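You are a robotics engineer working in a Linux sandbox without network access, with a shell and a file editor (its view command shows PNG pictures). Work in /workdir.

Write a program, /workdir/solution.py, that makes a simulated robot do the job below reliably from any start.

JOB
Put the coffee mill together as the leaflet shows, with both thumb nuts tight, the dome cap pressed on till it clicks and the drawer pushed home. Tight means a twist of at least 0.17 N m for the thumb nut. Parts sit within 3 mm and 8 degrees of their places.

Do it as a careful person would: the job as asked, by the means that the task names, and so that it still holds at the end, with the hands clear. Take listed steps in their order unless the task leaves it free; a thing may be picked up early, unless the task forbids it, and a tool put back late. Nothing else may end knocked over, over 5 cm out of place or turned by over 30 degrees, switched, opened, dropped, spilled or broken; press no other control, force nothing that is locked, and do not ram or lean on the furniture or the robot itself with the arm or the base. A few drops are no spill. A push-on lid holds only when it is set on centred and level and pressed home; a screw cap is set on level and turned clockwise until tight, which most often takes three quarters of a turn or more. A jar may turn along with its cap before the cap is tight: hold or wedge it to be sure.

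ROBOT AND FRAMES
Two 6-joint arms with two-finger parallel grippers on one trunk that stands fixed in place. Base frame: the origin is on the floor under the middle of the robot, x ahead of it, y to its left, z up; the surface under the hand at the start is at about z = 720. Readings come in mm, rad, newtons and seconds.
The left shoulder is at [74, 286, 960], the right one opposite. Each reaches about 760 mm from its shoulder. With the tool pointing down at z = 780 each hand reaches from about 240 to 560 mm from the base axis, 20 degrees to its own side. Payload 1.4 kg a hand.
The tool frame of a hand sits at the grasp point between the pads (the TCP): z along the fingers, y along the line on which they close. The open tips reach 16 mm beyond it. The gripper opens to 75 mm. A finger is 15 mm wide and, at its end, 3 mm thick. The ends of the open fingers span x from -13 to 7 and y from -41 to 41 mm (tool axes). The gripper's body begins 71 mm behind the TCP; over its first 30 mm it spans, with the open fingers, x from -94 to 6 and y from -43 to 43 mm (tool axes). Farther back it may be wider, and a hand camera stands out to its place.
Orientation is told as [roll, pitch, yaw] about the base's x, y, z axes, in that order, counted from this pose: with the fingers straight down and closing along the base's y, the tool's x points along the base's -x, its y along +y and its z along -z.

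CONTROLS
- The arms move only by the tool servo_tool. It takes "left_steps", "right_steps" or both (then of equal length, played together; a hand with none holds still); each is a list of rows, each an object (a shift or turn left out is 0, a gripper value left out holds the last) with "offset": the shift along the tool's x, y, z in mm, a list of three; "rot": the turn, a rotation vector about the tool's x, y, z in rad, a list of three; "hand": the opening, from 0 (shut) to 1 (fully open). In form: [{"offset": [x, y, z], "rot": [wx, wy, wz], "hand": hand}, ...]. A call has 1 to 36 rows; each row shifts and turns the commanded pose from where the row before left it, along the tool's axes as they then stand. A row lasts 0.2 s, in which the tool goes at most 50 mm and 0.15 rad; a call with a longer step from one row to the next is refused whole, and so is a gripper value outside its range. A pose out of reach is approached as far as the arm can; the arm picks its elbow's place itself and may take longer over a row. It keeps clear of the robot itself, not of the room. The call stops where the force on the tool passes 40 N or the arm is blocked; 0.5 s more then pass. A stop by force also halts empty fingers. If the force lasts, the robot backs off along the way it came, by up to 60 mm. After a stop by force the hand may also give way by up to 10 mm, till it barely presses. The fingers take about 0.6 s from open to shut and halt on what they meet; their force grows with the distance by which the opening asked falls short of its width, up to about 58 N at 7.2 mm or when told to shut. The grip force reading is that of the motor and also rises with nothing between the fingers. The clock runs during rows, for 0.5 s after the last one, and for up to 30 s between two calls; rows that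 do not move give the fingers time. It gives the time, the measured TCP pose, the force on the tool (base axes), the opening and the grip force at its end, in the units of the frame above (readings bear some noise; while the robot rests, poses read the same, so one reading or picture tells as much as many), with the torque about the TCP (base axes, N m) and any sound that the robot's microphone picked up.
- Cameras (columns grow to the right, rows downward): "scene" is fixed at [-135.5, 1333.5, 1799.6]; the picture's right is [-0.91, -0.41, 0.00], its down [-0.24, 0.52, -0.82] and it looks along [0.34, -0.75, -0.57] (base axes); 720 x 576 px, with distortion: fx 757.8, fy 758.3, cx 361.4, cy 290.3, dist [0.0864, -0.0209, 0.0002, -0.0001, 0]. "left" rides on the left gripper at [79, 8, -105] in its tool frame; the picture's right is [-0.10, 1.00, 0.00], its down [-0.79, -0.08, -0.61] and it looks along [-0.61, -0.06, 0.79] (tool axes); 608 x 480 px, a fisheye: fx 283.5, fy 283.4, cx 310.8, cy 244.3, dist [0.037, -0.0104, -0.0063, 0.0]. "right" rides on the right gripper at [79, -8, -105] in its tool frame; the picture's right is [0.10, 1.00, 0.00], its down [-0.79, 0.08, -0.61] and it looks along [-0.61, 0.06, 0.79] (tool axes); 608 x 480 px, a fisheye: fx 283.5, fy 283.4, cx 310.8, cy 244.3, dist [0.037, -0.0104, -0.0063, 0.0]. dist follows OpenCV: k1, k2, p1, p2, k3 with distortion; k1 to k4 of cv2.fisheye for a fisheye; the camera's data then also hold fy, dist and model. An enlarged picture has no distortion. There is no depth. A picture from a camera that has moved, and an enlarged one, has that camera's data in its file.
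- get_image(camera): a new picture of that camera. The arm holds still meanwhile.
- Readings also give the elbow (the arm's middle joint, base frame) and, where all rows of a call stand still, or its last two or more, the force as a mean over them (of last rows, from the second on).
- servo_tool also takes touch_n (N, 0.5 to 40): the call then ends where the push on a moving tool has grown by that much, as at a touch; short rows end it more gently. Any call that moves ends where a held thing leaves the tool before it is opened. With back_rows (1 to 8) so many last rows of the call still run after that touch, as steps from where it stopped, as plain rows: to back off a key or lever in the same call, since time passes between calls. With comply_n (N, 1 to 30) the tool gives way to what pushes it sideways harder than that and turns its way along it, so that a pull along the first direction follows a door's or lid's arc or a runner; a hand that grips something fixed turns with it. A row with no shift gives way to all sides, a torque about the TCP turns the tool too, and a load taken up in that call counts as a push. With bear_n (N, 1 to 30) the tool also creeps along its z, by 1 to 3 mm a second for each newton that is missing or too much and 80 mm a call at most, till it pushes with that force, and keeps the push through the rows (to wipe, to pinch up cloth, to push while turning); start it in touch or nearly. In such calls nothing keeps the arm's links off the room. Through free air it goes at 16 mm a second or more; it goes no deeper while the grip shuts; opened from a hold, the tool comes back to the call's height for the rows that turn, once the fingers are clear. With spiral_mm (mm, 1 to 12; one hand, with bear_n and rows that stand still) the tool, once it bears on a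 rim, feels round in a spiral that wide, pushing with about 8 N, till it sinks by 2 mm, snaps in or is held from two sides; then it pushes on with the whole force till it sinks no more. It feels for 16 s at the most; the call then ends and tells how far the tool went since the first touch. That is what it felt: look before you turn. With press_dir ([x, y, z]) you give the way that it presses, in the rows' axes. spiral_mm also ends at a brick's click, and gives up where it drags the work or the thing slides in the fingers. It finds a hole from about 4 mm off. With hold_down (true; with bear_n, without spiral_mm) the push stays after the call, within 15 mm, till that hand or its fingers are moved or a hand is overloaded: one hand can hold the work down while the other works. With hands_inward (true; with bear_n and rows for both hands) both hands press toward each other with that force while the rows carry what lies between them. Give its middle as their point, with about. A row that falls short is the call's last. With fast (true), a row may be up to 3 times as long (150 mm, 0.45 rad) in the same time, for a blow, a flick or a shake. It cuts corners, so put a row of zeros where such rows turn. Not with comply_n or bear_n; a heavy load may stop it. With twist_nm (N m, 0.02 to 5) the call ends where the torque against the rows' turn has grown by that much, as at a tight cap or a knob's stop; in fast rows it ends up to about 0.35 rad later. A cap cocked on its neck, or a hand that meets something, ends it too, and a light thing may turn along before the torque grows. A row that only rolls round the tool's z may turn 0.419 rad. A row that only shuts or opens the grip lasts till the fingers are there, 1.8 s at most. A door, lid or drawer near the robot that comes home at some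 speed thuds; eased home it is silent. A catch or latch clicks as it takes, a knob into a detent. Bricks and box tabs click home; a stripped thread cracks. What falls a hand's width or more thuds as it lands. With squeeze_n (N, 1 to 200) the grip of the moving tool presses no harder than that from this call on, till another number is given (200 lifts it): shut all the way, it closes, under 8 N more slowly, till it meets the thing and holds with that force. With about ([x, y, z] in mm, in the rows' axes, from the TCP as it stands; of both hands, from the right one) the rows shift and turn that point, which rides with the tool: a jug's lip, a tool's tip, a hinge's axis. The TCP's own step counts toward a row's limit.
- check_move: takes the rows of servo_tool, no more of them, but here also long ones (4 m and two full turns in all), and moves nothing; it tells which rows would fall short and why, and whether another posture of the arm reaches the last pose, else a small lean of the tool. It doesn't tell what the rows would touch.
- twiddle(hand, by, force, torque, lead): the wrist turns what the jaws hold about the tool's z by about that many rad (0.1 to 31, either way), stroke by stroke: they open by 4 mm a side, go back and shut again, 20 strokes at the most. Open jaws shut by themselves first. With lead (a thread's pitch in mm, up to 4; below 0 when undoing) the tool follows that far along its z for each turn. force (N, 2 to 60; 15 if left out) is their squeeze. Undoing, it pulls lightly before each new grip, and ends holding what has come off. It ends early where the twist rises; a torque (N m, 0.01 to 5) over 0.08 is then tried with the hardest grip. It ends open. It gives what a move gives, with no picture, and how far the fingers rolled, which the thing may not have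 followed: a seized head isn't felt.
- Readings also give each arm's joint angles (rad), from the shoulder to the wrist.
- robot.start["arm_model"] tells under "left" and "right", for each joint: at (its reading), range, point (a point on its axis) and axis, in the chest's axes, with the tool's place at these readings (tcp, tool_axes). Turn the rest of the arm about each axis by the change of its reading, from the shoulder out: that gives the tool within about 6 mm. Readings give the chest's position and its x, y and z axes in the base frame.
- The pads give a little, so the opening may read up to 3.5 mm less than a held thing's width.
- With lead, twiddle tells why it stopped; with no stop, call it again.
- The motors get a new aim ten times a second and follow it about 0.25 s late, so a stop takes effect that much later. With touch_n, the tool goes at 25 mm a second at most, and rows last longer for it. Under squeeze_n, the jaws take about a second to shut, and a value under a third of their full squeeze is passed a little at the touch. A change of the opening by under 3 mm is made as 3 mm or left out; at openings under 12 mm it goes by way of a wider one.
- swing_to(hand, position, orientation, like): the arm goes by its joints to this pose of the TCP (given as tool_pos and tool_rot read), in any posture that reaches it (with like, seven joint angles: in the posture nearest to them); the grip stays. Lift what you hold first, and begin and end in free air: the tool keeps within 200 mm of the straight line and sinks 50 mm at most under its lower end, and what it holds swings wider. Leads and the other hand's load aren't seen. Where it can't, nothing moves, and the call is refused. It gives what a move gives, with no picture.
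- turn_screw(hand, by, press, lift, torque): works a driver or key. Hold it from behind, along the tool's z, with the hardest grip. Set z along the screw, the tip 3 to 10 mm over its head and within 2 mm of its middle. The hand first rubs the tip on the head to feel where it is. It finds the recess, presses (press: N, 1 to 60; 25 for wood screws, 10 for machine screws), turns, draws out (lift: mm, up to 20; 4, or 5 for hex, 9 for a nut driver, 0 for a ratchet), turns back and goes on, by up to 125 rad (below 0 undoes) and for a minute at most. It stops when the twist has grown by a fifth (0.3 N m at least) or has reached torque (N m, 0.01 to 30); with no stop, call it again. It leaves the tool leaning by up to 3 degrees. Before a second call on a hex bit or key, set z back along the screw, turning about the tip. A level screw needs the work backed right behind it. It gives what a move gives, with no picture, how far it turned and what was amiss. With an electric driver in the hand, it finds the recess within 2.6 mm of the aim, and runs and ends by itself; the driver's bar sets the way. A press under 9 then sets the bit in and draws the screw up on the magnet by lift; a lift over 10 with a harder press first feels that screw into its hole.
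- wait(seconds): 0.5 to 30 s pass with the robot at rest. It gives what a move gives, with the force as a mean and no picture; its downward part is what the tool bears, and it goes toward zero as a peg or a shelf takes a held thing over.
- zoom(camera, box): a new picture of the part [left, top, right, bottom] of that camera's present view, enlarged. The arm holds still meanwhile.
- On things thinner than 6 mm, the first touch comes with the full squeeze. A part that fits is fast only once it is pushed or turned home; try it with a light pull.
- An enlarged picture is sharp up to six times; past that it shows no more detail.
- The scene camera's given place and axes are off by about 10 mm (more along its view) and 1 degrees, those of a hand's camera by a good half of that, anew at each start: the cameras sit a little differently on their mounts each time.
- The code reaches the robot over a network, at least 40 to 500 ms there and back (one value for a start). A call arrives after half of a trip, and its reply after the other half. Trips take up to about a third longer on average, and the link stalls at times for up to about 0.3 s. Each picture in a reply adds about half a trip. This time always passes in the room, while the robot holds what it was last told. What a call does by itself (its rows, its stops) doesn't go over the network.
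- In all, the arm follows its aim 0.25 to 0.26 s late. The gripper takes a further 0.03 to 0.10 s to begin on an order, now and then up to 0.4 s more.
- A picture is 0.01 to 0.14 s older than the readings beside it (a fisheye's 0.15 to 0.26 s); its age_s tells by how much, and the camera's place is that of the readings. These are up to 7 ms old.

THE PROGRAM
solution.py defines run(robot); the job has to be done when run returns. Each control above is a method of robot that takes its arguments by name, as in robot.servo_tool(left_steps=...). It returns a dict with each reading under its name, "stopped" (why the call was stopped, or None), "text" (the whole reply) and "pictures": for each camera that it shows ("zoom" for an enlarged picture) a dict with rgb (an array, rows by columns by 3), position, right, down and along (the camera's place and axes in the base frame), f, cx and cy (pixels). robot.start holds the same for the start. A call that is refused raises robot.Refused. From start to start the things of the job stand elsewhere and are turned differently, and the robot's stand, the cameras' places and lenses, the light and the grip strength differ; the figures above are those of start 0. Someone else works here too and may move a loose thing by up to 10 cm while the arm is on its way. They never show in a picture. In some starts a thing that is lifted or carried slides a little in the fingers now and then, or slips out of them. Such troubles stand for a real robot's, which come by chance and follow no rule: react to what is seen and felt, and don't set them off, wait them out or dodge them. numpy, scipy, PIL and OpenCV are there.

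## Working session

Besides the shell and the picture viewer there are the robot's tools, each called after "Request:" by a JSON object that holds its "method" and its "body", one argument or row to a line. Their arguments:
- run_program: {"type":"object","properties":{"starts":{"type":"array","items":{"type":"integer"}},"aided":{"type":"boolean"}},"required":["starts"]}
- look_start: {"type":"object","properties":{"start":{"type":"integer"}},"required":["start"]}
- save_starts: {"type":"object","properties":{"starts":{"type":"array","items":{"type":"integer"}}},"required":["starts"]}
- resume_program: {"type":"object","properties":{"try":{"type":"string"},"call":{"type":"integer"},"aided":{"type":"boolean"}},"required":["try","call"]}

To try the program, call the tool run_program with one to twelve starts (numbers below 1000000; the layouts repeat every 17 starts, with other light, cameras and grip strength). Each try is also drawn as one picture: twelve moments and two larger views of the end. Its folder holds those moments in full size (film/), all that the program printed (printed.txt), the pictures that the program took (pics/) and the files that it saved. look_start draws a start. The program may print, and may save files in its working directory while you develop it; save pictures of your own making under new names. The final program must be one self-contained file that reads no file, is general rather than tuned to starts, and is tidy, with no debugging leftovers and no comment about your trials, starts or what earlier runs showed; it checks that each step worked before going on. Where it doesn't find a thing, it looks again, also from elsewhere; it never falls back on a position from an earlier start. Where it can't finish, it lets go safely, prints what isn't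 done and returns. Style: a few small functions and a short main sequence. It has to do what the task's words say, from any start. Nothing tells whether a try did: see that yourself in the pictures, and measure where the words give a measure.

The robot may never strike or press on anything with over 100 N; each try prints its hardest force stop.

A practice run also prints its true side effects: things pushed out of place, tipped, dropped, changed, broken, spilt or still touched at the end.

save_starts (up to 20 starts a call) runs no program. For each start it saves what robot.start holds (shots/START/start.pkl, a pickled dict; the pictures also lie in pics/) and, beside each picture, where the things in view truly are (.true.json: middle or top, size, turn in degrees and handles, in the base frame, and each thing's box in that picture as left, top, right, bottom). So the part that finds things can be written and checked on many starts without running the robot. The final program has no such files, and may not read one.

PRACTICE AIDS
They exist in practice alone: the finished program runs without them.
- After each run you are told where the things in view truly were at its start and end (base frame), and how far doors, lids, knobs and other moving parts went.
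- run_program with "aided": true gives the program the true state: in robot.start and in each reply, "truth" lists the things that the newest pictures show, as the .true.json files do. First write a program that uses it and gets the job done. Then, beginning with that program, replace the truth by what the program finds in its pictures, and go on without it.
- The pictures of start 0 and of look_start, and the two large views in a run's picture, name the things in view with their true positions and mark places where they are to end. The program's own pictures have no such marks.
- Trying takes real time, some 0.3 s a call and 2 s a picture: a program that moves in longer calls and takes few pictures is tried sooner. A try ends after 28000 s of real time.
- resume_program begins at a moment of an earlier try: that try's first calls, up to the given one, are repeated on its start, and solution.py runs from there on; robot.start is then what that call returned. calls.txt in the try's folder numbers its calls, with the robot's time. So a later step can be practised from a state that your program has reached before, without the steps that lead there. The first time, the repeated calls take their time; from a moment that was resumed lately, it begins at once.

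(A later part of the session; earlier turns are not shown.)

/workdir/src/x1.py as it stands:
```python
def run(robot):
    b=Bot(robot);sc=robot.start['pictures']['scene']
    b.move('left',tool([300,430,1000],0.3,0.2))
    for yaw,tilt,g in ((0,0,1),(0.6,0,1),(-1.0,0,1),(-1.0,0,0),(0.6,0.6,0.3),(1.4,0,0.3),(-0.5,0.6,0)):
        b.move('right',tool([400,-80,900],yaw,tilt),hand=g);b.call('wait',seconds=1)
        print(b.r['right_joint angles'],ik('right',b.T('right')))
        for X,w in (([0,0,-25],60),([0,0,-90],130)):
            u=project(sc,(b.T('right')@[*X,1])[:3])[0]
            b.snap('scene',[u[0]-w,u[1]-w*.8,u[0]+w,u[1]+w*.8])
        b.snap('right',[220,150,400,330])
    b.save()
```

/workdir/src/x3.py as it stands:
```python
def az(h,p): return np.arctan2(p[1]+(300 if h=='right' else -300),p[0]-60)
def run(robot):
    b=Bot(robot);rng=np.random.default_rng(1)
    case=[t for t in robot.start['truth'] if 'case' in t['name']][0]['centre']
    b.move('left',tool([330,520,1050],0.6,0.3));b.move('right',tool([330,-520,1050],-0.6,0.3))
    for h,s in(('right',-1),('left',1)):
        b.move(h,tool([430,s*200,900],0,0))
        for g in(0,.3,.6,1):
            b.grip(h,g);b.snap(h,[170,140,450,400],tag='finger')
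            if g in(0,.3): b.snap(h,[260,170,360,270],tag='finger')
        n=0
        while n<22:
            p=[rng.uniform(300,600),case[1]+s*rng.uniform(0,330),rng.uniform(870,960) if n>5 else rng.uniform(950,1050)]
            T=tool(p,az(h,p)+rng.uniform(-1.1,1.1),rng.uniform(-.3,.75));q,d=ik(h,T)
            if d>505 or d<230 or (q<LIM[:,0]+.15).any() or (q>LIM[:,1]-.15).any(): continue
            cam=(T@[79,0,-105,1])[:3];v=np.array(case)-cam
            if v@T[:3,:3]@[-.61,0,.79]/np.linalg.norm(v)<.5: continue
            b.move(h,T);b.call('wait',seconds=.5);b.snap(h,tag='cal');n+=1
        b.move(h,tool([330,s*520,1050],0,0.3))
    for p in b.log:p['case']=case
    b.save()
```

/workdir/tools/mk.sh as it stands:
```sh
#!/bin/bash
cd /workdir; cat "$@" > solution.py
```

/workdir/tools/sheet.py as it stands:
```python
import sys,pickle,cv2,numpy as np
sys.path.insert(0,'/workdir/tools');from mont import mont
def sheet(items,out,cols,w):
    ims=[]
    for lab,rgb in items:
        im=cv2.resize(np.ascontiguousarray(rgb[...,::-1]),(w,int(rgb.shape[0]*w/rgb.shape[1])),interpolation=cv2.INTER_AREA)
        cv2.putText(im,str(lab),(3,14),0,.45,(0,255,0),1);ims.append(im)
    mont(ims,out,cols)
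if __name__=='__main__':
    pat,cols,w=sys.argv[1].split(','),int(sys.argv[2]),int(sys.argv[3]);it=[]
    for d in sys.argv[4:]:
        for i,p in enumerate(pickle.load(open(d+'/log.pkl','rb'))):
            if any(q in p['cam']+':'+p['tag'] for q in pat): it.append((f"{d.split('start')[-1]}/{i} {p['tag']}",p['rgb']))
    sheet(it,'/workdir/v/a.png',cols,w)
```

View /workdir/v/a.png

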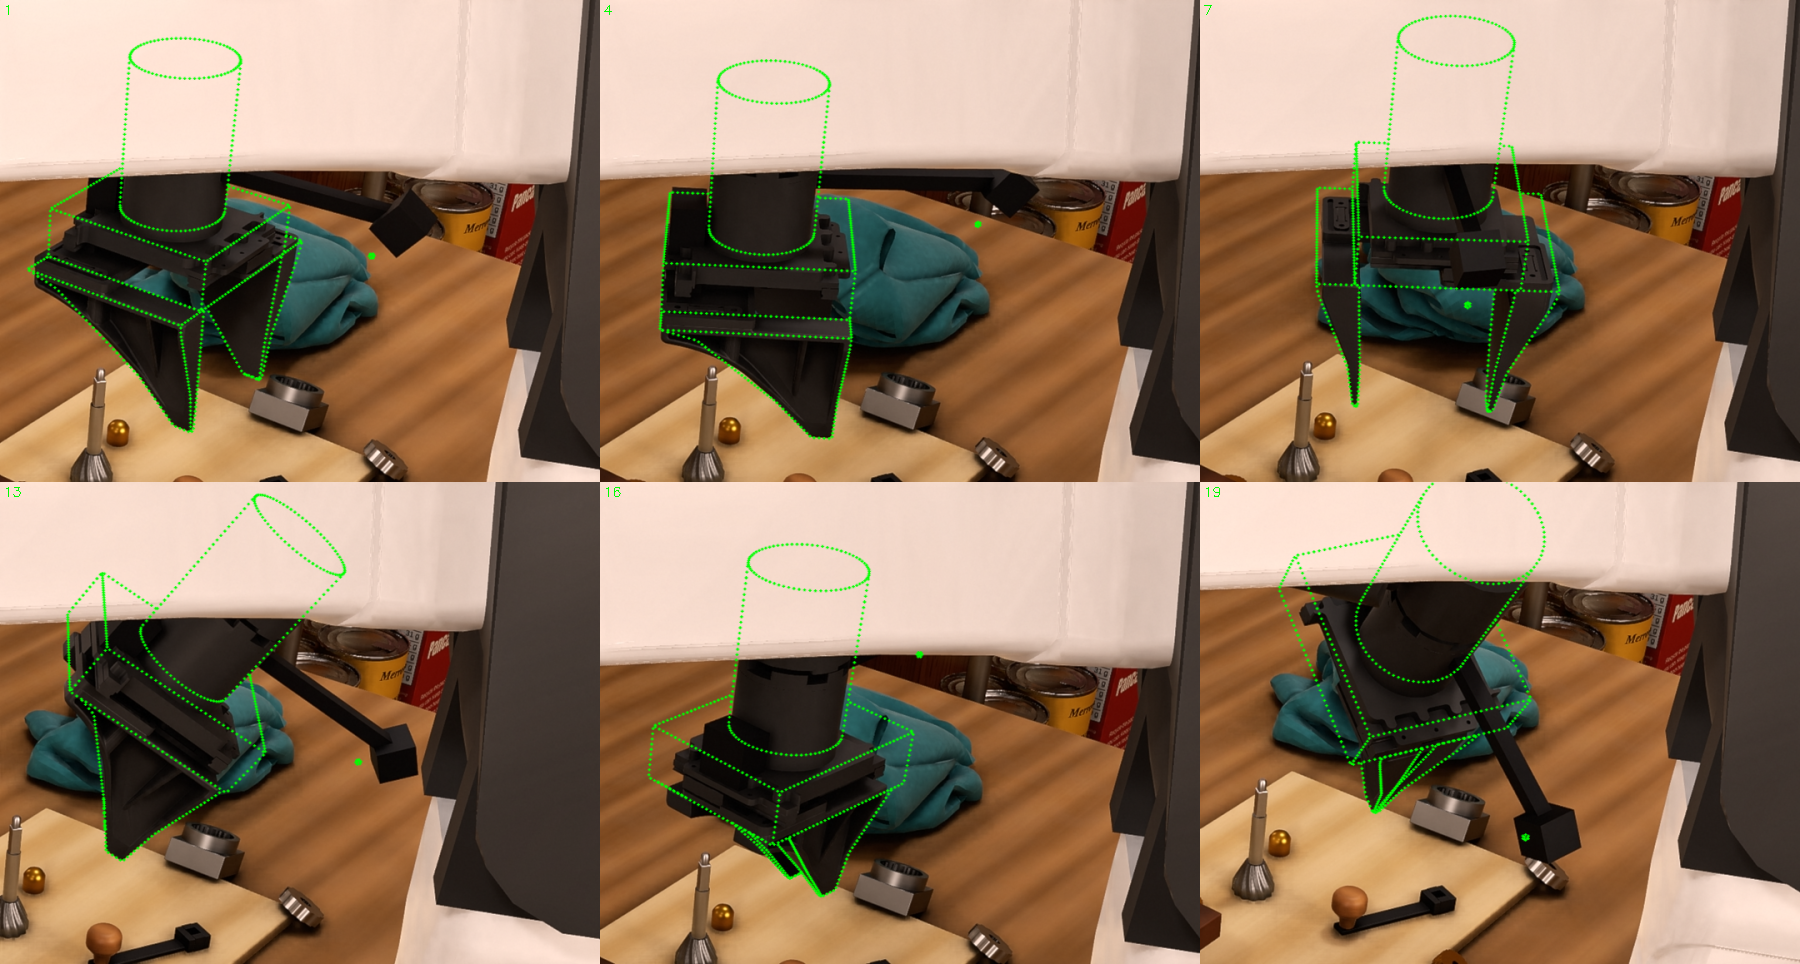

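```bash
cd /workdir && mkdir -p old && mv src/x1.py src/x2.py src/x3.py old/ && cat > src/a_geo.py <<'E'
"""Puts the coffee mill together. Lengths are in mm and angles in rad.

Poses are given in the bench frame: its origin is the middle of the case's top, x points away
from the drawer's opening and z up.
"""
import copy

import cv2
import numpy as np
from scipy.optimize import least_squares
from scipy.spatial.transform import Rotation

inv = np.linalg.inv
X, Y, Z = np.eye(3)
DOWN = np.diag([-1., 1., -1.])
RNG = np.random.default_rng(0)


class Trouble(Exception):
    """A step that did not work out."""


# ---------------------------------------------------------------- geometry

def length(v):
    return np.linalg.norm(v, axis=-1)


def unit(v):
    return v / (length(v)[..., None] + 1e-12)


def turn(v):
    v = np.asarray(v, float)
    return Rotation.from_rotvec(v.reshape(-1, 3)).as_matrix().reshape(v.shape + (3,))


def pose(p=(0, 0, 0), R=np.eye(3)):
    T = np.zeros(np.broadcast_shapes(np.shape(p)[:-1], np.shape(R)[:-2]) + (4, 4))
    T[..., :3, :3], T[..., :3, 3], T[..., 3, 3] = R, p, 1
    return T


def spin(axis, angle):
    return pose(R=turn(np.multiply.outer(angle, axis)))


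def lifted(T, height):
    return pose(np.multiply.outer(height, Z)) @ T


def turned(T, angle, centre):
    """T turned about the vertical through centre."""
    return pose(centre) @ spin(Z, angle) @ pose(-centre) @ T


def tool(p, yaw=0., tilt=0.):
    """A tool pose whose fingers lean from straight down toward the heading yaw."""
    return pose(p) @ spin(Z, yaw) @ spin(Y, -np.asarray(tilt)) @ pose(R=DOWN)


def apply(T, P):
    return P @ np.swapaxes(T[..., :3, :3], -1, -2) + (T[..., None, :3, 3] if np.ndim(P) > 1 else T[..., :3, 3])


def nudge(T, d):
    return pose(T[:3, 3] + d[:3], turn(d[3:]) @ T[:3, :3])


def diff(T, T0):
    """The shift and rotation vector that nudge T0 to T."""
    return np.r_[T[:3, 3] - T0[:3, 3], Rotation.from_matrix(T[:3, :3] @ T0[:3, :3].T).as_rotvec()]


def lean(T):
    return np.arccos(np.clip(T[..., 2, 2], -1, 1))


def circle(count):
    return np.arange(count) * 2 * np.pi / count


# ---------------------------------------------------------------- arm kinematics

SHOULDER, UPPER, FORE, WRIST = 20, 264, 252.3, 74
TCP = pose([-43.5, 0, -166.6], DOWN)
LIMITS = np.array([[-2., 2.], [-1.53, 2.05], [.3, 2.6], [-4.43, -1.37], [-1.4, 1.4], [-2.05, 2.05]])


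def forward(q):
    """The tool pose for joint angles q, from the arm's foot axis at shoulder height."""
    links = [(0 * Z, Z), (SHOULDER * X, Y), (UPPER * Z, Y), (FORE * Z, Y), (-WRIST * Z, X), (0 * Z, Z)]
    T = np.eye(4)
    for k, (link, axis) in enumerate(links):
        T = T @ pose(link) @ spin(axis, q[..., k])
    return T @ TCP


def joints(T):
    """The inverse of forward. The elbow's angle is 0 where T is out of reach."""
    W = T @ inv(TCP)
    x, y, z = np.moveaxis(W[..., :3, 3], -1, 0)
    heading = np.arctan2(y, x)
    M = spin(Z, -heading) @ W
    pitch = np.arctan2(M[..., 0, 2], M[..., 2, 2])
    r, z = np.hypot(x, y) - SHOULDER + WRIST * np.sin(pitch), z + WRIST * np.cos(pitch)
    elbow = np.arccos(np.clip((r * r + z * z - UPPER ** 2 - FORE ** 2) / (2 * UPPER * FORE), -1, 1))
    shoulder = np.arctan2(r, z) - np.arctan2(FORE * np.sin(elbow), UPPER + FORE * np.cos(elbow))
    return np.stack([heading, shoulder, elbow, pitch - shoulder - elbow,
                     np.arcsin(np.clip(-M[..., 1, 2], -1, 1)), np.arctan2(M[..., 1, 0], M[..., 1, 1])], -1)
E
cat > src/b_shapes.py <<'E'


# ---------------------------------------------------------------- shapes
# A solid is a stack of rings of points, as an array (ring, point, xyz).

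def lathe(profile, at=np.eye(4), sides=32, lobes=0, depth=0.):
    a = circle(sides)
    k = (1 + depth * np.cos(lobes * a)) * (1 + (np.pi / sides) ** 2 / 2)
    return apply(at, np.array([np.c_[r * k * np.cos(a), r * k * np.sin(a), np.full(sides, z)] for r, z in profile]))


def frame(profile, at=(0, 0, 0)):
    return np.array([[(x, y, z), (-x, y, z), (-x, -y, z), (x, -y, z)] for x, y, z in profile], float) + at


def box(x0, x1, y0, y1, z0, z1):
    x, y = (x1 - x0) / 2, (y1 - y0) / 2
    return frame([(0, 0, z0), (x, y, z0), (x, y, z1), (0, 0, z1)], (x0 + x, y0 + y, 0))


def rod(r, z0, z1, at=(0, 0, 0)):
    return lathe([(0, z0), (r, z0), (r, z1), (0, z1)], pose(at), 20)


def tube(inner, outer, z0, z1):
    return lathe([(inner, z0), (outer, z0), (outer, z1), (inner, z1), (inner, z0)])


def surface(solids, step):
    """Points all over the solids, about step apart."""
    points = []
    for g in solids:
        h = np.roll(g, -1, 1)
        for a, b, c, d in np.stack([g[:-1], h[:-1], g[1:], h[1:]], 2).reshape(-1, 4, 3):
            s = np.linspace(0, 1, 2 + int(max(length(b - a), length(d - c)) / step))[:, None]
            t = np.linspace(0, 1, 2 + int(max(length(c - a), length(d - b)) / step))[:, None, None]
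            points.append(((1 - t) * (a + s * (b - a)) + t * (c + s * (d - c))).reshape(-1, 3))
    points = np.concatenate(points)
    return points[np.unique(np.round(points / step * 1.3), axis=0, return_index=True)[1]]


class Shape:
    """Triangles that hide things, and points along the edges that may show in a picture."""

    def __init__(self, solids, step, least=25):
        self.solids, self.least = solids, least
        triangles, edges = [], []
        for g in solids:
            h = np.roll(g, -1, 1)
            n = unit(np.cross(h[1:] - g[:-1], g[1:] - h[:-1]))
            triangles += [np.stack([g[:-1], h[:-1], h[1:]], 2), np.stack([g[:-1], h[1:], g[1:]], 2)]
            edges += [np.stack([g[1:-1], h[1:-1], n[:-1], n[1:]], 2), np.stack([g[:-1], g[1:], n, np.roll(n, 1, 1)], 2)]
            if np.allclose(g[0], g[-1]):
                edges.append(np.stack([g[0], h[0], n[-1], n[0]], 1))
        self.triangles = np.concatenate([t.reshape(-1, 3, 3) for t in triangles])
        edges = np.concatenate([e.reshape(-1, 4, 3) for e in edges])
        span = edges[:, 1] - edges[:, 0]
        bent = (length(span) > 1e-6) & ((edges[:, 2] * edges[:, 3]).sum(1) < .9999)
        counts = np.maximum(1, np.round(length(span) / step)).astype(int) * bent
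        i = np.repeat(np.arange(len(edges)), counts)
        along = (np.arange(len(i)) - (np.cumsum(counts) - counts)[i] + .5) / counts[i]
        self.points = edges[i, 0] + along[:, None] * span[i]
        self.tangents, self.normals = unit(span[i]), edges[i, 2:]
        self.weights = np.minimum(1, length(span[i]) / counts[i] / step)
        self.sharp = (self.normals[:, 0] * self.normals[:, 1]).sum(1) < .8

    def hides(self, T, eye, P):
        corners = apply(T, self.triangles) - eye
        corners = corners[np.linalg.det(corners) < -1e-3]
        if not len(corners) or not len(P):
            return np.zeros(len(P), bool)
        mix = inv(corners).transpose(2, 0, 1).reshape(-1, 3).astype(np.float32) @ (P - eye).T.astype(np.float32)
        mix = mix.reshape(3, len(corners), -1)
        return ((mix.min(0) > 0) & (mix.sum(0) > 1 + .6 / length(P - eye))).any(0)


TABLE, BOARD = -85., -73.
BOARD_EDGES = (-145, 75, -355, 355)
STUDS = np.array([[54., -54., 0.], [-54., 54., 0.]])
CASE = [frame([(0, 0, -17.5), (67.5, 67.5, -17.5), (67.5, 67.5, 0), (23, 23, 0), (23, 23, -17), (0, 0, -17)]),
        box(-67.5, 67.5, -67.5, 67.5, BOARD, -67), box(-52, 53, 44, 54, -67, -17.5), box(-52, 53, -54, -44, -67, -17.5),
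        rod(3, -17, 1), *[rod(3, 0, 16.5, stud) for stud in STUDS]]
BENCH = Shape(CASE + [box(*BOARD_EDGES, TABLE, BOARD)], 4, least=150)


def fingers(gap):
    sections = [(-69, -98, 8, 4.8, 28.5), (-62.6, -77, 8, 4.8, 27.4), (-12.3, -29, 6.7, .6, 7.6),
                (15.2, -5.4, 6.5, 0, 2.8), (16, -4.4, 5.7, .7, .8)]
    g = np.array([[(x1, y1, z), (x0, y1, z), (x0, y0, z), (x1, y0, z)] for z, x0, x1, y0, y1 in sections]) + gap / 2 * Y
    g = np.r_[g[:1] * 0 + g[0].mean(0), g, g[-1:] * 0 + g[-1].mean(0)]
    return [g, (g * [1, -1, 1])[:, ::-1]]


PALM = [box(-98, 8, -45, 45, -100, -69), rod(32, -200, -100, (-43.5, 0, 0))]
E
cat > src/c_vision.py <<'E'


# ---------------------------------------------------------------- fitting shapes to pictures

FAINT = .065


class View:
    """A picture and the place of the camera that took it."""

    def __init__(self, picture, place):
        self.rgb, self.place, self.cache = picture['rgb'], place, {}
        self.focus, self.centre = picture['f'], np.array([picture['cx'], picture['cy']])
        self.fisheye = picture['dist'] if picture.get('model') == 'fisheye' else None
        self.size = np.array(self.rgb.shape[1::-1])
        log = np.log(self.rgb.astype(np.float32) + 60)
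        self.tones = cv2.GaussianBlur(2 * log - log.mean(2, keepdims=True), (0, 0), .9)

    def moved(self, T):
        view = copy.copy(self)
        view.place = T @ self.place
        return view

    def project(self, P):
        c = (P - self.place[:3, 3]) @ self.place[:3, :3]
        if self.fisheye is None:
            return c[..., :2] / np.maximum(c[..., 2:], 1e-3) * self.focus + self.centre
        a = np.arctan2(length(c[..., :2]), c[..., 2])[..., None]
        a = a * np.polyval([*self.fisheye[::-1], 1], np.minimum(a, 1.4) ** 2)
        return unit(c[..., :2]) * a * self.focus + self.centre

    def holds(self, u, border=3):
        return ((u > border) & (u < self.size - border)).all(-1)

    def contour(self, shape, T, others=()):
        """The shape's edge points that show: their indices, places, pixels and normals in the picture."""
        eye = self.place[:3, 3]
        front = ((apply(inv(T), eye) - shape.points)[:, None] * shape.normals).sum(2) > 0
        i = np.flatnonzero((front[:, 0] != front[:, 1]) | (shape.sharp & front[:, 0]))
        i = i[self.holds(self.project(apply(T, shape.points[i])))]
        for other, place in [*others, (shape, T)]:
            i = i[~other.hides(place, eye, apply(T, shape.points[i]))]
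        P = apply(T, shape.points[i])
        u = self.project(P)
        return i, P, u, unit(self.project(P + .1 * shape.tangents[i] @ T[:3, :3].T) - u)[:, ::-1] * [1, -1]

    def flow(self, P, centre):
        """How the pixels of P move with each shift, and with each turn about centre."""
        moves = [.01 * d + 0 * P for d in np.eye(3)] + [1e-4 * np.cross(d, P - centre) for d in np.eye(3)]
        return (self.project(P + np.array(moves)) - self.project(P)) / np.repeat([.01, 1e-4], 3)[:, None, None]

    def edges_across(self, u, normals, reach):
        """Offsets and strengths of the picture's edges along the normals at u."""
        step = max(1, reach / 12)
        offsets = np.arange(-14, 15) * step
        line = u[:, None] + offsets[:, None] * normals[:, None]
        tones = 0
        for side in (-2, 0, 2):
            q = (line + side * step * normals[:, None, ::-1] * [1, -1]).astype(np.float32)
            tones = tones + cv2.remap(self.tones, q, None, cv2.INTER_LINEAR, borderMode=cv2.BORDER_REPLICATE) / 3
        slope = length(tones[:, 2:] - tones[:, :-2])
        a, b, c = slope[:, :-2], slope[:, 1:-1], slope[:, 2:]
        peak = np.clip(.5 * (a - c) / np.minimum(a - 2 * b + c, -1e-6), -.5, .5)
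        return offsets[2:-2] + step * peak, b * ((b > a) & (b >= c))

    def edge_maps(self, cell):
        """For eight directions, how near each cell of the picture is to an edge of that direction."""
        if not self.cache:
            gx, gy = (cv2.Sobel(self.tones, cv2.CV_32F, k, 1 - k) / 4 for k in (1, 0))
            xx, xy, yy = (gx * gx).sum(2), (gx * gy).sum(2), (gy * gy).sum(2)
            power = xx + yy + 1e-9
            self.cache[0] = [(np.maximum(0, (np.cos(a) * (xx - yy) + 2 * np.sin(a) * xy) / power) ** 3
                              * power / (power + (1.5 * FAINT) ** 2)).astype(np.float32) for a in circle(8)]
        if cell not in self.cache:
            maps = np.array([cv2.GaussianBlur(cv2.dilate(m, np.ones((cell + 1, cell + 1)))[::cell, ::cell], (0, 0), .8)
                             for m in self.cache[0]])
            maps -= .6 * maps.mean(0)
            maps[:, [0, -1]] = maps[:, :, [0, -1]] = .05
            self.cache[cell] = maps
        return self.cache[cell]


def nearest_edge(offsets, strengths, expected, width):
    merit = strengths ** 3 / (strengths ** 3 + FAINT ** 3) * (1 + .3 * np.log1p(strengths / FAINT))
    merit = merit / (1 + ((offsets - expected[:, None]) / width) ** 2) ** 2
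    best = np.arange(len(merit)), merit.argmax(1)
    return offsets[best], merit[best]


def refine(sights, T, sigma, prior=None, reaches=(12, 6, 4)):
    """Pulls T onto the edges in sights, a list of (view, shape, others). Gives T and the share of edges met."""
    prior, stiffness, score = T if prior is None else prior, np.diag(1 / np.square(sigma)), 0
    for reach in reaches:
        rows = []
        for view, shape, others in sights:
            i, P, u, normals = view.contour(shape, T, others)
            if len(i) >= 5:
                rows.append(((view.flow(P, T[:3, 3]) * normals).sum(2).T, shape.weights[i],
                             *view.edges_across(u, normals, reach)))
        if not rows:
            return T, 0
        J, weights, offsets, strengths = map(np.concatenate, zip(*rows))
        d = np.zeros(6)
        for width in reach * np.array([.8, .6, .45, .35, .25]):
            y, w = nearest_edge(offsets, strengths, J @ d, width)
            w = w * weights / width ** 2
            d = np.linalg.solve(J.T * w @ J + stiffness, J.T * w @ y - stiffness @ diff(T, prior))
        T = nudge(T, d)
        met = nearest_edge(offsets, np.minimum(strengths, 2 * FAINT), J @ d, 2.5)[1] / 1.18
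        score = met @ weights / max(weights.sum(), shape.least)
    return T, score


def search(view, shape, guesses, sigma, others, keep, count):
    """The most promising poses round the guesses, each with the guess it came from."""
    outlines = []
    for T in guesses:
        i, P, u, normals = view.contour(shape, T, others)
        if len(i) >= 10:
            total = np.cumsum(shape.weights[i])
            k = np.searchsorted(total, np.linspace(0, total[-1], 122)[1:-1])
            flow = view.flow(P[k], T[:3, 3]) * np.array(sigma)[:, None, None]
            direction = np.round(np.arctan2(normals[k, 1], normals[k, 0]) / np.pi * 8).astype(int) % 8
            outlines.append((T, u[k], flow.astype(np.float32), direction))
    if not outlines:
        return []
    spread = np.median(length(outlines[0][2]), axis=1) + 1e-6
    first = int(np.clip(2 ** np.round(np.log2(spread.max() / 5)), 2, 16))
    seeds, width, count = [(k, np.zeros(6)) for k in range(len(outlines))], 1, max(300, count // len(outlines))
    for cell in (first, max(2, first // 2), max(2, first // 4)):
        maps, found = view.edge_maps(cell), []
        for k, seed in seeds:
            _, u, flow, direction = outlines[k]
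            z = np.r_[[seed], seed + width * RNG.standard_normal((count, 6))].astype(np.float32)
            q = np.clip(((u + np.tensordot(z, flow, 1)) / cell + .5).astype(int), 0, np.array(maps.shape[:0:-1]) - 1)
            merit = maps[direction, q[..., 1], q[..., 0]].mean(1) - .002 * (z * z).sum(1)
            found += [(merit[j], k, z[j]) for j in np.argsort(-merit)[:40]]
        seeds = []
        for _, k, z in sorted(found, key=lambda entry: -entry[0]):
            if len(seeds) < 16 and all(k != k1 or length(np.tensordot(z - z1, outlines[k][2], 1)).mean() > 1.5 * cell
                                       for k1, z1 in seeds):
                seeds.append((k, z))
        width, count = np.minimum(.6, .8 * cell / spread), 250
    return [(nudge(outlines[k][0], z * sigma), outlines[k][0]) for k, z in seeds[:keep]]


def fit(view, shape, guesses, sigma, others=(), keep=4, count=4000):
    """The pose within about sigma of one of the guesses that matches the view best, and its score."""
    results = [refine([(view, shape, others)], T, sigma, guess)
               for T, guess in search(view, shape, guesses, sigma, others, keep, count)]
    return max(results, key=lambda result: result[1], default=(guesses[0], 0))
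E
python3 - <<'E'
import pickle,glob
for k in range(17):
    d=pickle.load(open(f'/workdir/shots/{k}/start.pkl','rb'))
    p=d['pictures']['right']
    print(k,d['chest position'],d['chest axes'][0],d['arm_model']['right']['point'][0],p['f'],p['fy'],p['rgb'].shape,p['dist'],d['right_tool_pos'],d['left_tool_pos'])
E
```

```text
0 [-0.0, 0.1, 959.9] [1.0, -0.0002, 0.0] [60.0, -300.0, -40.9] 283.5 283.4 (480, 608, 3) [ 0.037  -0.0104 -0.0063  0.    ] [328.0, -221.9, 985.2] [272.8, 32.8, 985.5]
1 [-0.1, -0.2, 960.0] [1.0, -0.0002, 0.0] [60.0, -300.0, -40.9] 283.5 283.4 (480, 608, 3) [ 0.037  -0.0104 -0.0063  0.    ] [293.5, -161.1, 985.4] [301.1, 143.0, 1028.4]
2 [-0.0, -0.0, 960.1] [1.0, -0.0002, 0.0] [60.0, -300.0, -40.9] 283.5 283.4 (480, 608, 3) [ 0.037  -0.0104 -0.0063  0.    ] [339.3, -202.8, 985.2] [249.4, 109.6, 1032.7]
3 [0.1, 0.0, 960.0] [1.0, -0.0002, 0.0] [60.0, -300.0, -40.9] 283.5 283.4 (480, 608, 3) [ 0.037  -0.0104 -0.0063  0.    ] [308.5, -246.8, 1015.5] [267.2, 53.1, 985.1]
4 [-0.0, 0.1, 960.1] [1.0, -0.0002, 0.0] [60.0, -300.0, -40.9] 283.5 283.4 (480, 608, 3) [ 0.037  -0.0104 -0.0063  0.    ] [222.7, -502.5, 983.7] [269.4, 51.0, 985.8]
5 [-0.0, 0.2, 960.0] [1.0, -0.0002, 0.0] [60.0, -300.0, -40.9] 283.5 283.4 (480, 608, 3) [ 0.037  -0.0104 -0.0063  0.    ] [319.8, -232.1, 985.4] [268.8, 55.1, 985.6]
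6 [-0.1, 0.0, 960.0] [1.0, -0.0002, 0.0] [60.0, -300.0, -40.9] 283.5 283.4 (480, 608, 3) [ 0.037  -0.0104 -0.0063  0.    ] [262.6, -462.4, 984.3] [304.5, 130.9, 985.8]
7 [0.1, -0.0, 959.9] [1.0, -0.0002, 0.0] [60.0, -300.0, -40.9] 283.5 283.4 (480, 608, 3) [ 0.037  -0.0104 -0.0063  0.    ] [318.5, -234.4, 985.5] [263.9, 69.9, 985.7]
8 [-0.1, -0.1, 960.0] [1.0, -0.0002, 0.0] [60.0, -300.0, -40.9] 283.5 283.4 (480, 608, 3) [ 0.037  -0.0104 -0.0063  0.    ] [293.9, -263.3, 985.2] [268.8, 54.7, 985.5]
9 [-0.2, -0.0, 960.0] [1.0, -0.0002, 0.0] [60.0, -300.0, -40.9] 283.5 283.4 (480, 608, 3) [ 0.037  -0.0104 -0.0063  0.    ] [332.2, -214.0, 985.2] [263.7, 68.1, 1025.8]
10 [0.0, -0.1, 960.0] [1.0, -0.0002, 0.0] [60.0, -300.0, -40.9] 283.5 283.4 (480, 608, 3) [ 0.037  -0.0104 -0.0063  0.    ] [318.2, -234.5, 985.5] [273.9, 8.2, 986.0]
11 [0.0, 0.2, 960.0] [1.0, -0.0002, 0.0] [60.0, -300.0, -40.9] 283.5 283.4 (480, 608, 3) [ 0.037  -0.0104 -0.0063  0.    ] [298.4, -258.0, 985.2] [271.3, 36.8, 985.8]
12 [0.1, -0.1, 960.0] [1.0, -0.0002, 0.0] [60.0, -300.0, -40.9] 283.5 283.4 (480, 608, 3) [ 0.037  -0.0104 -0.0063  0.    ] [282.7, -177.0, 1030.9] [283.6, 428.6, 982.2]
13 [0.0, -0.1, 960.1] [1.0, -0.0002, 0.0] [60.0, -300.0, -40.9] 283.5 283.4 (480, 608, 3) [ 0.037  -0.0104 -0.0063  0.    ] [327.3, -221.2, 985.5] [269.7, 50.5, 985.7]
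14 [0.2, -0.1, 960.1] [1.0, -0.0002, 0.0] [60.0, -300.0, -40.9] 283.5 283.4 (480, 608, 3) [ 0.037  -0.0104 -0.0063  0.    ] [245.6, -480.7, 984.4] [266.6, 56.8, 985.7]
15 [0.0, 0.1, 960.1] [1.0, -0.0002, 0.0] [60.0, -300.0, -40.9] 283.5 283.4 (480, 608, 3) [ 0.037  -0.0104 -0.0063  0.    ] [254.1, -474.5, 1008.1] [270.1, 451.2, 984.1]
16 [0.1, 0.2, 960.1] [1.0, -0.0002, 0.0] [60.0, -300.0, -40.9] 283.5 283.4 (480, 608, 3) [ 0.037  -0.0104 -0.0063  0.    ] [254.1, -471.2, 1026.4] [253.6, 100.2, 1008.2]
```

```bash
cd /workdir && cat > /tmp/a.py <<'E'
import sys;sys.path.insert(0,'tools')
exec(open('src/base.py').read());exec(open('src/v0.py').read())
from sheet import sheet
out=[]
for k in (0,1,5,7):
    p=pickle.load(open(f'shots/{k}/start.pkl','rb'))['pictures']['scene']
    im=np.ascontiguousarray(p['rgb'].copy())
    for z,c in((720,(0,255,0)),(880,(255,0,255))):
      for x in (0,100,200,300) if z==720 else (0,100):
        u=project(p,np.array([[x,y,z] for y in np.arange(-500,501,20.)]))
        for a in u: cv2.circle(im,tuple(a.round().astype(int)),1,c,-1)
    out.append((k,im))
sheet(out,'v/a.png',2,800)
E
python3 /tmp/a.py
```

```text
(no output)
```

View /workdir/v/a.png

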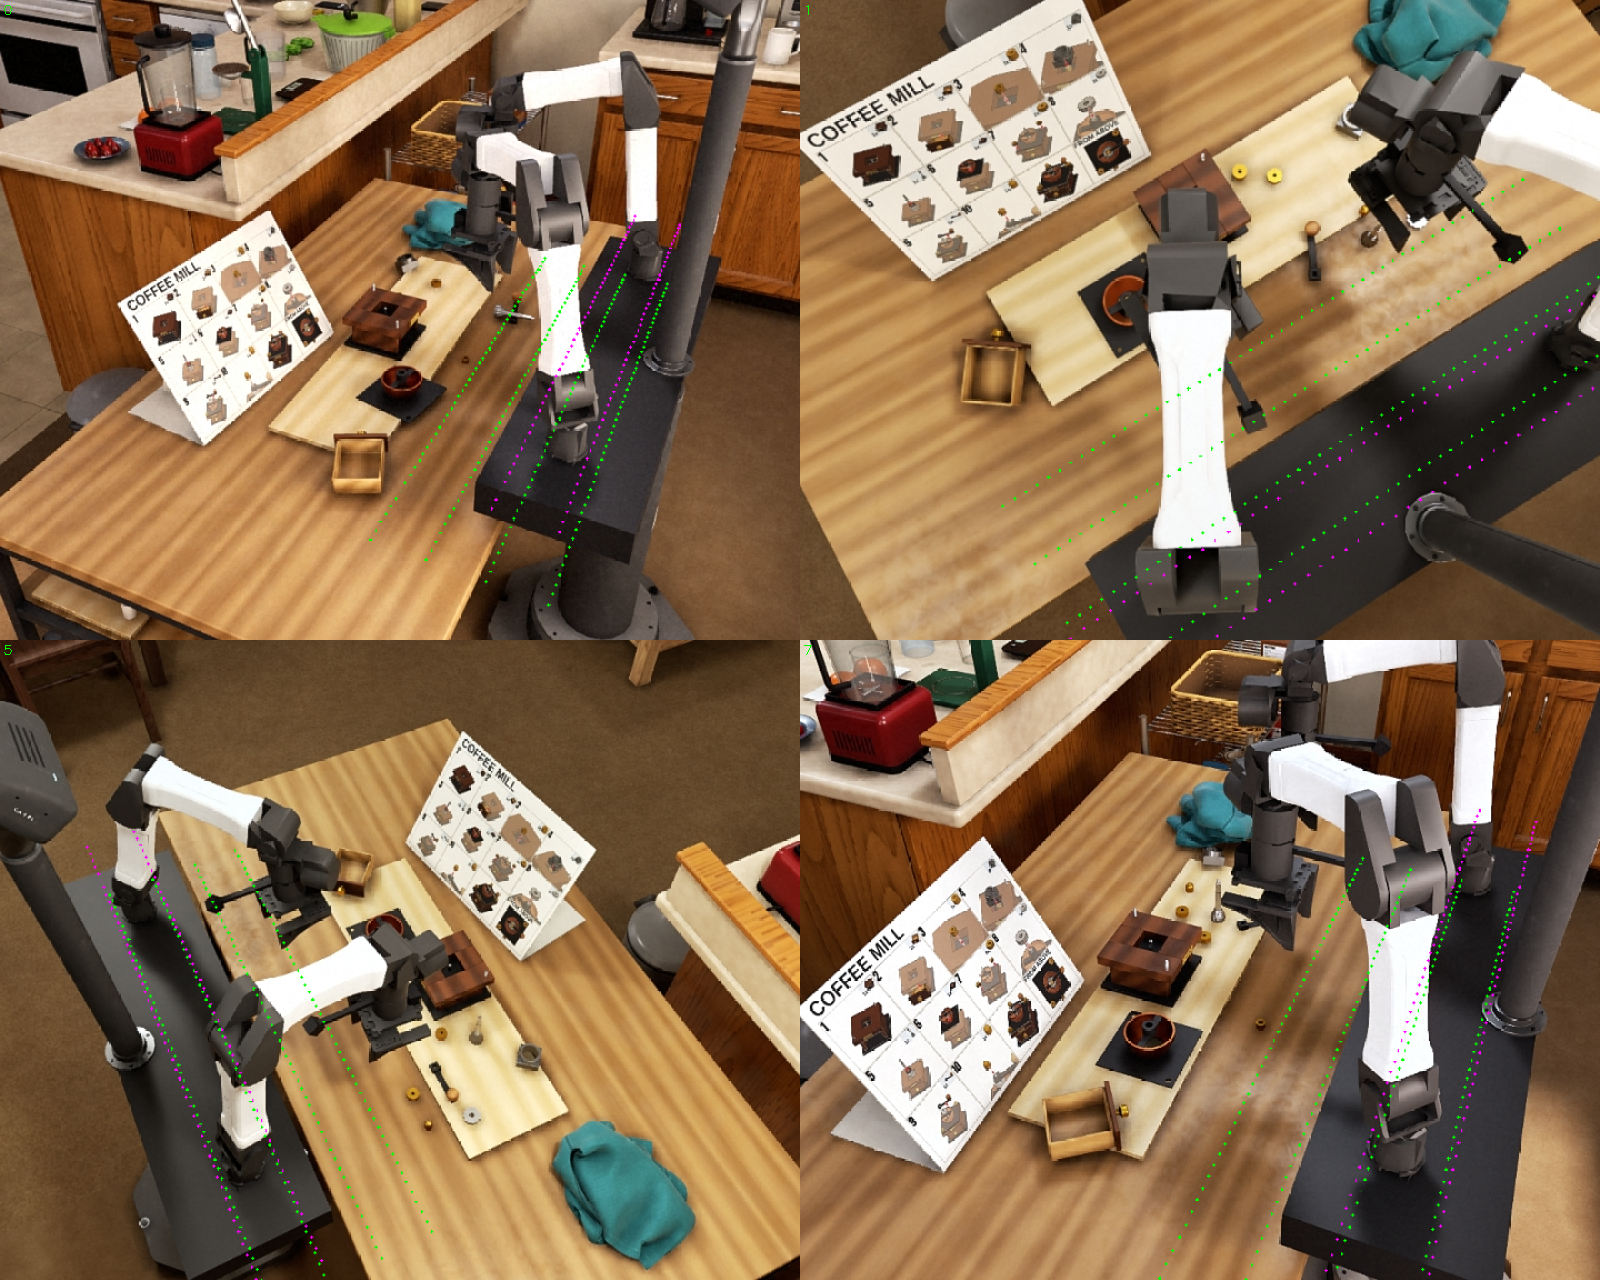

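```bash
cd /workdir
cat > src/d_arm.py <<'E'


# ---------------------------------------------------------------- the arms

OPEN = 75.
ERROR_SIZES = np.r_[np.full(6, .04), 300, 300, 10, np.full(3, .01)]


def camera_place(picture):
    return pose(picture['position'], np.c_[picture['right'], picture['down'], picture['along']])


def between(A, B, step, angle=.1):
    """Poses along the straight way from A to B."""
    d = diff(B, A)
    count = int(max(1, np.ceil(length(d[:3]) / step), np.ceil(length(d[3:]) / angle)))
    return np.array([nudge(A, d * k / count) for k in range(1, count + 1)])


class Arm:
    """One arm with its camera. It learns its joint offsets, its foot's place and its camera's turn from the bench."""

    def __init__(self, robot, side):
        self.robot, self.side, self.reply = robot, side, dict(robot.start)
        self.sign = 1 if side == 'left' else -1
        self.foot = np.array([60, 300 * self.sign, 960.])
        self.errors = np.r_[np.zeros(6), self.foot - [550, 0, 805], np.zeros(3)]
        self.expected = self.errors.copy()
        picture = robot.start['pictures'][side]
        self.lens = inv(self.raw()) @ camera_place(picture)
        self.fisheye = View(picture, np.eye(4))
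        self.sightings, self.fix = [], np.zeros(3)

    def call(self, name, **arguments):
        reply = getattr(self.robot, name)(**arguments)
        self.reply.update(reply)
        return reply

    def read(self, name):
        return np.array(self.reply[f'{self.side}_{name}'], float)

    def raw(self):
        return pose(self.read('tool_pos'), Rotation.from_euler('xyz', self.read('tool_rot')).as_matrix() @ DOWN)

    def gap(self):
        return float(self.read('finger_gap'))

    def angles(self):
        return joints(pose(-self.foot) @ self.raw()) + self.errors[:6]

    def forward(self, q):
        return pose(self.errors[6:9] + self.fix) @ forward(q)

    def joints(self, T):
        return joints(pose(-self.errors[6:9] - self.fix) @ T)

    def room(self, T):
        """How far each joint is from its limits at T."""
        q = self.joints(T) - self.errors[:6]
        return np.minimum(q - LIMITS[:, 0], LIMITS[:, 1] - q)

    def reaches(self, T):
        return self.room(T).min(-1) > 0

    def pose(self):
        return self.forward(self.angles())

    def camera(self):
        """The camera's place in the tool frame."""
        return pose(R=turn(self.errors[9:])) @ self.lens

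    def body(self):
        return Shape(fingers(self.gap()), 50), self.pose()

    def play(self, poses, gap=None, **options):
        """Moves through the poses, one row each. Gives why it stopped early, if it did."""
        raw = pose(self.foot) @ forward(self.joints(np.asarray(poses)) - self.errors[:6])
        steps = inv(np.r_[[self.raw()], raw[:-1]]) @ raw
        rows = [{'offset': d[:3].tolist(), 'rot': d[3:].tolist()} for d in (diff(s, np.eye(4)) for s in steps)]
        if gap is not None:
            rows[0]['hand'] = float(np.clip(gap / OPEN, 0, 1))
        for k in range(0, len(rows), 36):
            stopped = self.servo(rows[k:k + 36], **options)
            if stopped:
                return stopped

    def servo(self, rows, **options):
        return self.call('servo_tool', **{self.side + '_steps': rows}, **options)['stopped']

    def line(self, T, step=25, **options):
        return self.play(between(self.pose(), T, step), **options)

    def grip(self, gap, **options):
        self.servo([{'hand': float(np.clip(gap / OPEN, 0, 1))}], **options)

    def look(self, centre=None, radius=0):
        """The whole fisheye picture, or an enlarged one of a ball round centre."""
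        place = self.pose() @ self.camera()
        if centre is None:
            reply = self.call('get_image', camera=self.side)
        else:
            wide = self.fisheye.moved(place)
            half = max(45, radius * wide.focus / length(centre - place[:3, 3]))
            middle = np.clip(wide.project(centre), half, wide.size - half)
            corners = np.clip([middle - half, middle + half], 0, wide.size)
            reply = self.call('zoom', camera=self.side, box=corners.ravel().astype(int).tolist())
        return View(list(reply['pictures'].values())[0], self.pose() @ self.camera())

    def calibrate_camera(self):
        """Finds how the camera sits on the hand from pictures of the fingers."""
        sights = []
        for gap in (25, OPEN):
            self.grip(gap)
            view = self.look(self.pose()[:3, 3], 62).moved(inv(self.pose()))
            sights.append((view, Shape(fingers(self.gap()), 2), ()))
        sigma = (7, 5, 8, .01, .01, .01)
        starts = [T for view, shape, _ in sights for T, _ in search(view, shape, [np.eye(4)], sigma, (), 4, 20000)]
        T, score = max((refine(sights, T, sigma, np.eye(4), (18, 12, 6, 4)) for T in starts), key=lambda r: r[1])
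        if score > .55:
            self.lens = inv(T) @ self.lens
        return score > .55

    def find_bench(self, covers=()):
        """Looks at the bench and corrects the arm's idea of where it is."""
        view = self.look()
        guesses, sigma = [np.eye(4)], (4, 4, 4, .015, .015, .015)
        if len(self.sightings) < 3:
            sigma = (20, 20, 12, .04, .04, .05)
        if not self.sightings:
            guesses = [pose([x, y, 0]) for x in range(-100, 101, 40) for y in range(-140, 141, 40)]
        T, score = fit(view, BENCH, guesses, sigma, [self.body(), *covers], 6, 6000 * len(guesses[:8]))
        if score > .55:
            self.learn(inv(T) @ view.place)
        return score > .55

    def learn(self, camera):
        self.sightings.append((joints(pose(-self.foot) @ self.raw()), camera))
        q, cameras = map(np.array, zip(*self.sightings))

        def misfits(e):
            D = pose(e[6:9]) @ forward(q + e[:6]) @ pose(R=turn(e[9:])) @ self.lens @ inv(cameras)
            return np.c_[D[:, :3, 3] / 1.2, Rotation.from_matrix(D[:, :3, :3]).as_rotvec() / .005]

        self.errors = least_squares(lambda e: np.r_[misfits(e).ravel(), (e - self.expected) / ERROR_SIZES],
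                                    self.errors, loss='soft_l1', f_scale=2, x_scale=np.minimum(ERROR_SIZES, 10)).x
        self.fix = -1.2 * misfits(self.errors)[-1, :3]
E
cat > src/z_dev.py <<'E'


# ================================================================ DEV ONLY
import pickle, time, os
np.set_printoptions(precision=2, suppress=True, linewidth=170)
DEG = np.array([1, 1, 1, 57.3, 57.3, 57.3])
DEV = dict(calls=0, n=0, log=[], truth={}, t0=time.process_time())
_call = Arm.call
def call(self, name, **k):
    r = _call(self, name, **k); DEV['calls'] += 1; DEV['t'] = r.get('t')
    for t in r.get('truth', []):
        if 'yaw' in t: DEV['truth'].setdefault(t['name'], []).append(t)
    extra = {a: b for a, b in k.items() if not a.endswith('_steps')}
    if name not in ('get_image', 'zoom') and (r['stopped'] or extra):
        txt = ' | '.join(l for l in r['text'].split('\n') if l and not l.startswith(('left_', 'right_', 'chest', 't:', 'truth')))
        print(f"   #{DEV['calls']} {name} {({a: (np.round(b,2).tolist() if isinstance(b,list) else b) for a,b in extra.items()})} F{self.read('wrist_force')} M{self.read('wrist_torque')} gap {self.gap()} :: {txt[:260]}")
    return r
Arm.call = call
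def draw(view, items, others=()):
    im = np.ascontiguousarray(view.rgb.copy())
    for shape, T in items:
        for u in view.contour(shape, T, others)[2]:
            cv2.circle(im, tuple(np.round(u * 16).astype(int)), 14, (0, 255, 0), -1, cv2.LINE_AA, 4)
    return im
def show(view, items, others=(), tag=''):
    DEV['n'] += 1
    cv2.imwrite(f"d{DEV['n']:03d}_{tag.replace(' ','_')}.jpg", draw(view, items, others)[..., ::-1])
    return DEV['n']
def slim(view):
    return dict(png=cv2.imencode('.png', view.rgb)[1], place=view.place, f=view.focus, cx=view.centre[0], cy=view.centre[1], dist=view.fisheye, model='fisheye' if view.fisheye is not None else None)
E
cat > /tmp/x4.py <<'E'
def swing(arm,T):
    q0,q1=arm.angles(),arm.joints(T)
    n=int(np.abs(q1-q0).max()/.05)+2
    return arm.play(arm.forward(np.linspace(q0,q1,n)[1:]))
def run(robot):
    L,R=Arm(robot,'left'),Arm(robot,'right');rng=np.random.default_rng(0)
    swing(L,tool([-220,400,220],0.2,.3));swing(R,tool([-200,-200,190],.3,.2))
    print('cam',R.calibrate_camera(),R.lens[:3,3])
    for p,yaw,tilt in (([-200,-200,190],.3,.2),([-150,-130,120],1.0,0.),([-170,-20,100],-.3,.1),([-60,-200,110],1.2,.3),([-30,-20,70],.5,.7),([0,0,30],.5,.75)):
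        T=tool(p,yaw,tilt);print(R.reaches(T),end=' ');swing(R,T);t=time.process_time()
        print(R.find_bench(),R.fix,R.errors[:6]*57,R.errors[6:9],R.errors[9:]*57,round(time.process_time()-t,1))
    def truth():
        v=R.look();T,s=refine([(v,BENCH,[R.body()])],np.eye(4),(4,4,4,.01,.01,.01));return inv(T)@R.pose()
    T0=tool([0,0,30],.5,.75)
    sg=np.sign(R.joints(lifted(T0,-5))-R.joints(T0));sg[[0,4,5]]=1;print(sg,(R.joints(lifted(T0,-5))-R.joints(T0))*57)
    for mode in('plain','uni','dither'):
        print(mode)
        for k in range(4):
            T=pose(rng.uniform(-3,3,3))@T0
            for it in range(3):
                q=R.joints(T)
                if mode=='plain': R.play([T,T])
                if mode=='uni': R.play(R.forward(np.array([q-sg*a*np.array([.01,.01,.018,.025,.025,.025]) for a in(1,1,.6,.3,.1,0,0)])))
                if mode=='dither': R.play(R.forward(np.array([q-sg*a*np.array([.01,.01,.018,.025,.025,.025]) for a in(1,1,-.8,-.8,.6,.6,-.45,-.45,.3,.3,-.15,-.15,0,0)])))
                print('  ',diff(R.pose(),T)[:3],(R.angles()-q)*57,end='')
                if it<2: print()
            print('  true',diff(truth(),T)*DEG)
            if k%2:
                R.line(lifted(T,-10),2);print('     down',diff(R.pose(),lifted(T,-10))[:3],'true',diff(truth(),lifted(T,-10))*DEG)
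E
tools/mk.sh src/[a-d]_*.py src/z_dev.py /tmp/x4.py; python3 - <<'E'
exec(open('/workdir/solution.py').read())
T=tool([450,100,-100],.3,.5);q=joints(T);print(q,np.abs(forward(q)-T).max())
E
```

```text
[ 0.21  0.52  1.45 -2.46  0.04  0.08] 1.4210854715202004e-14
```

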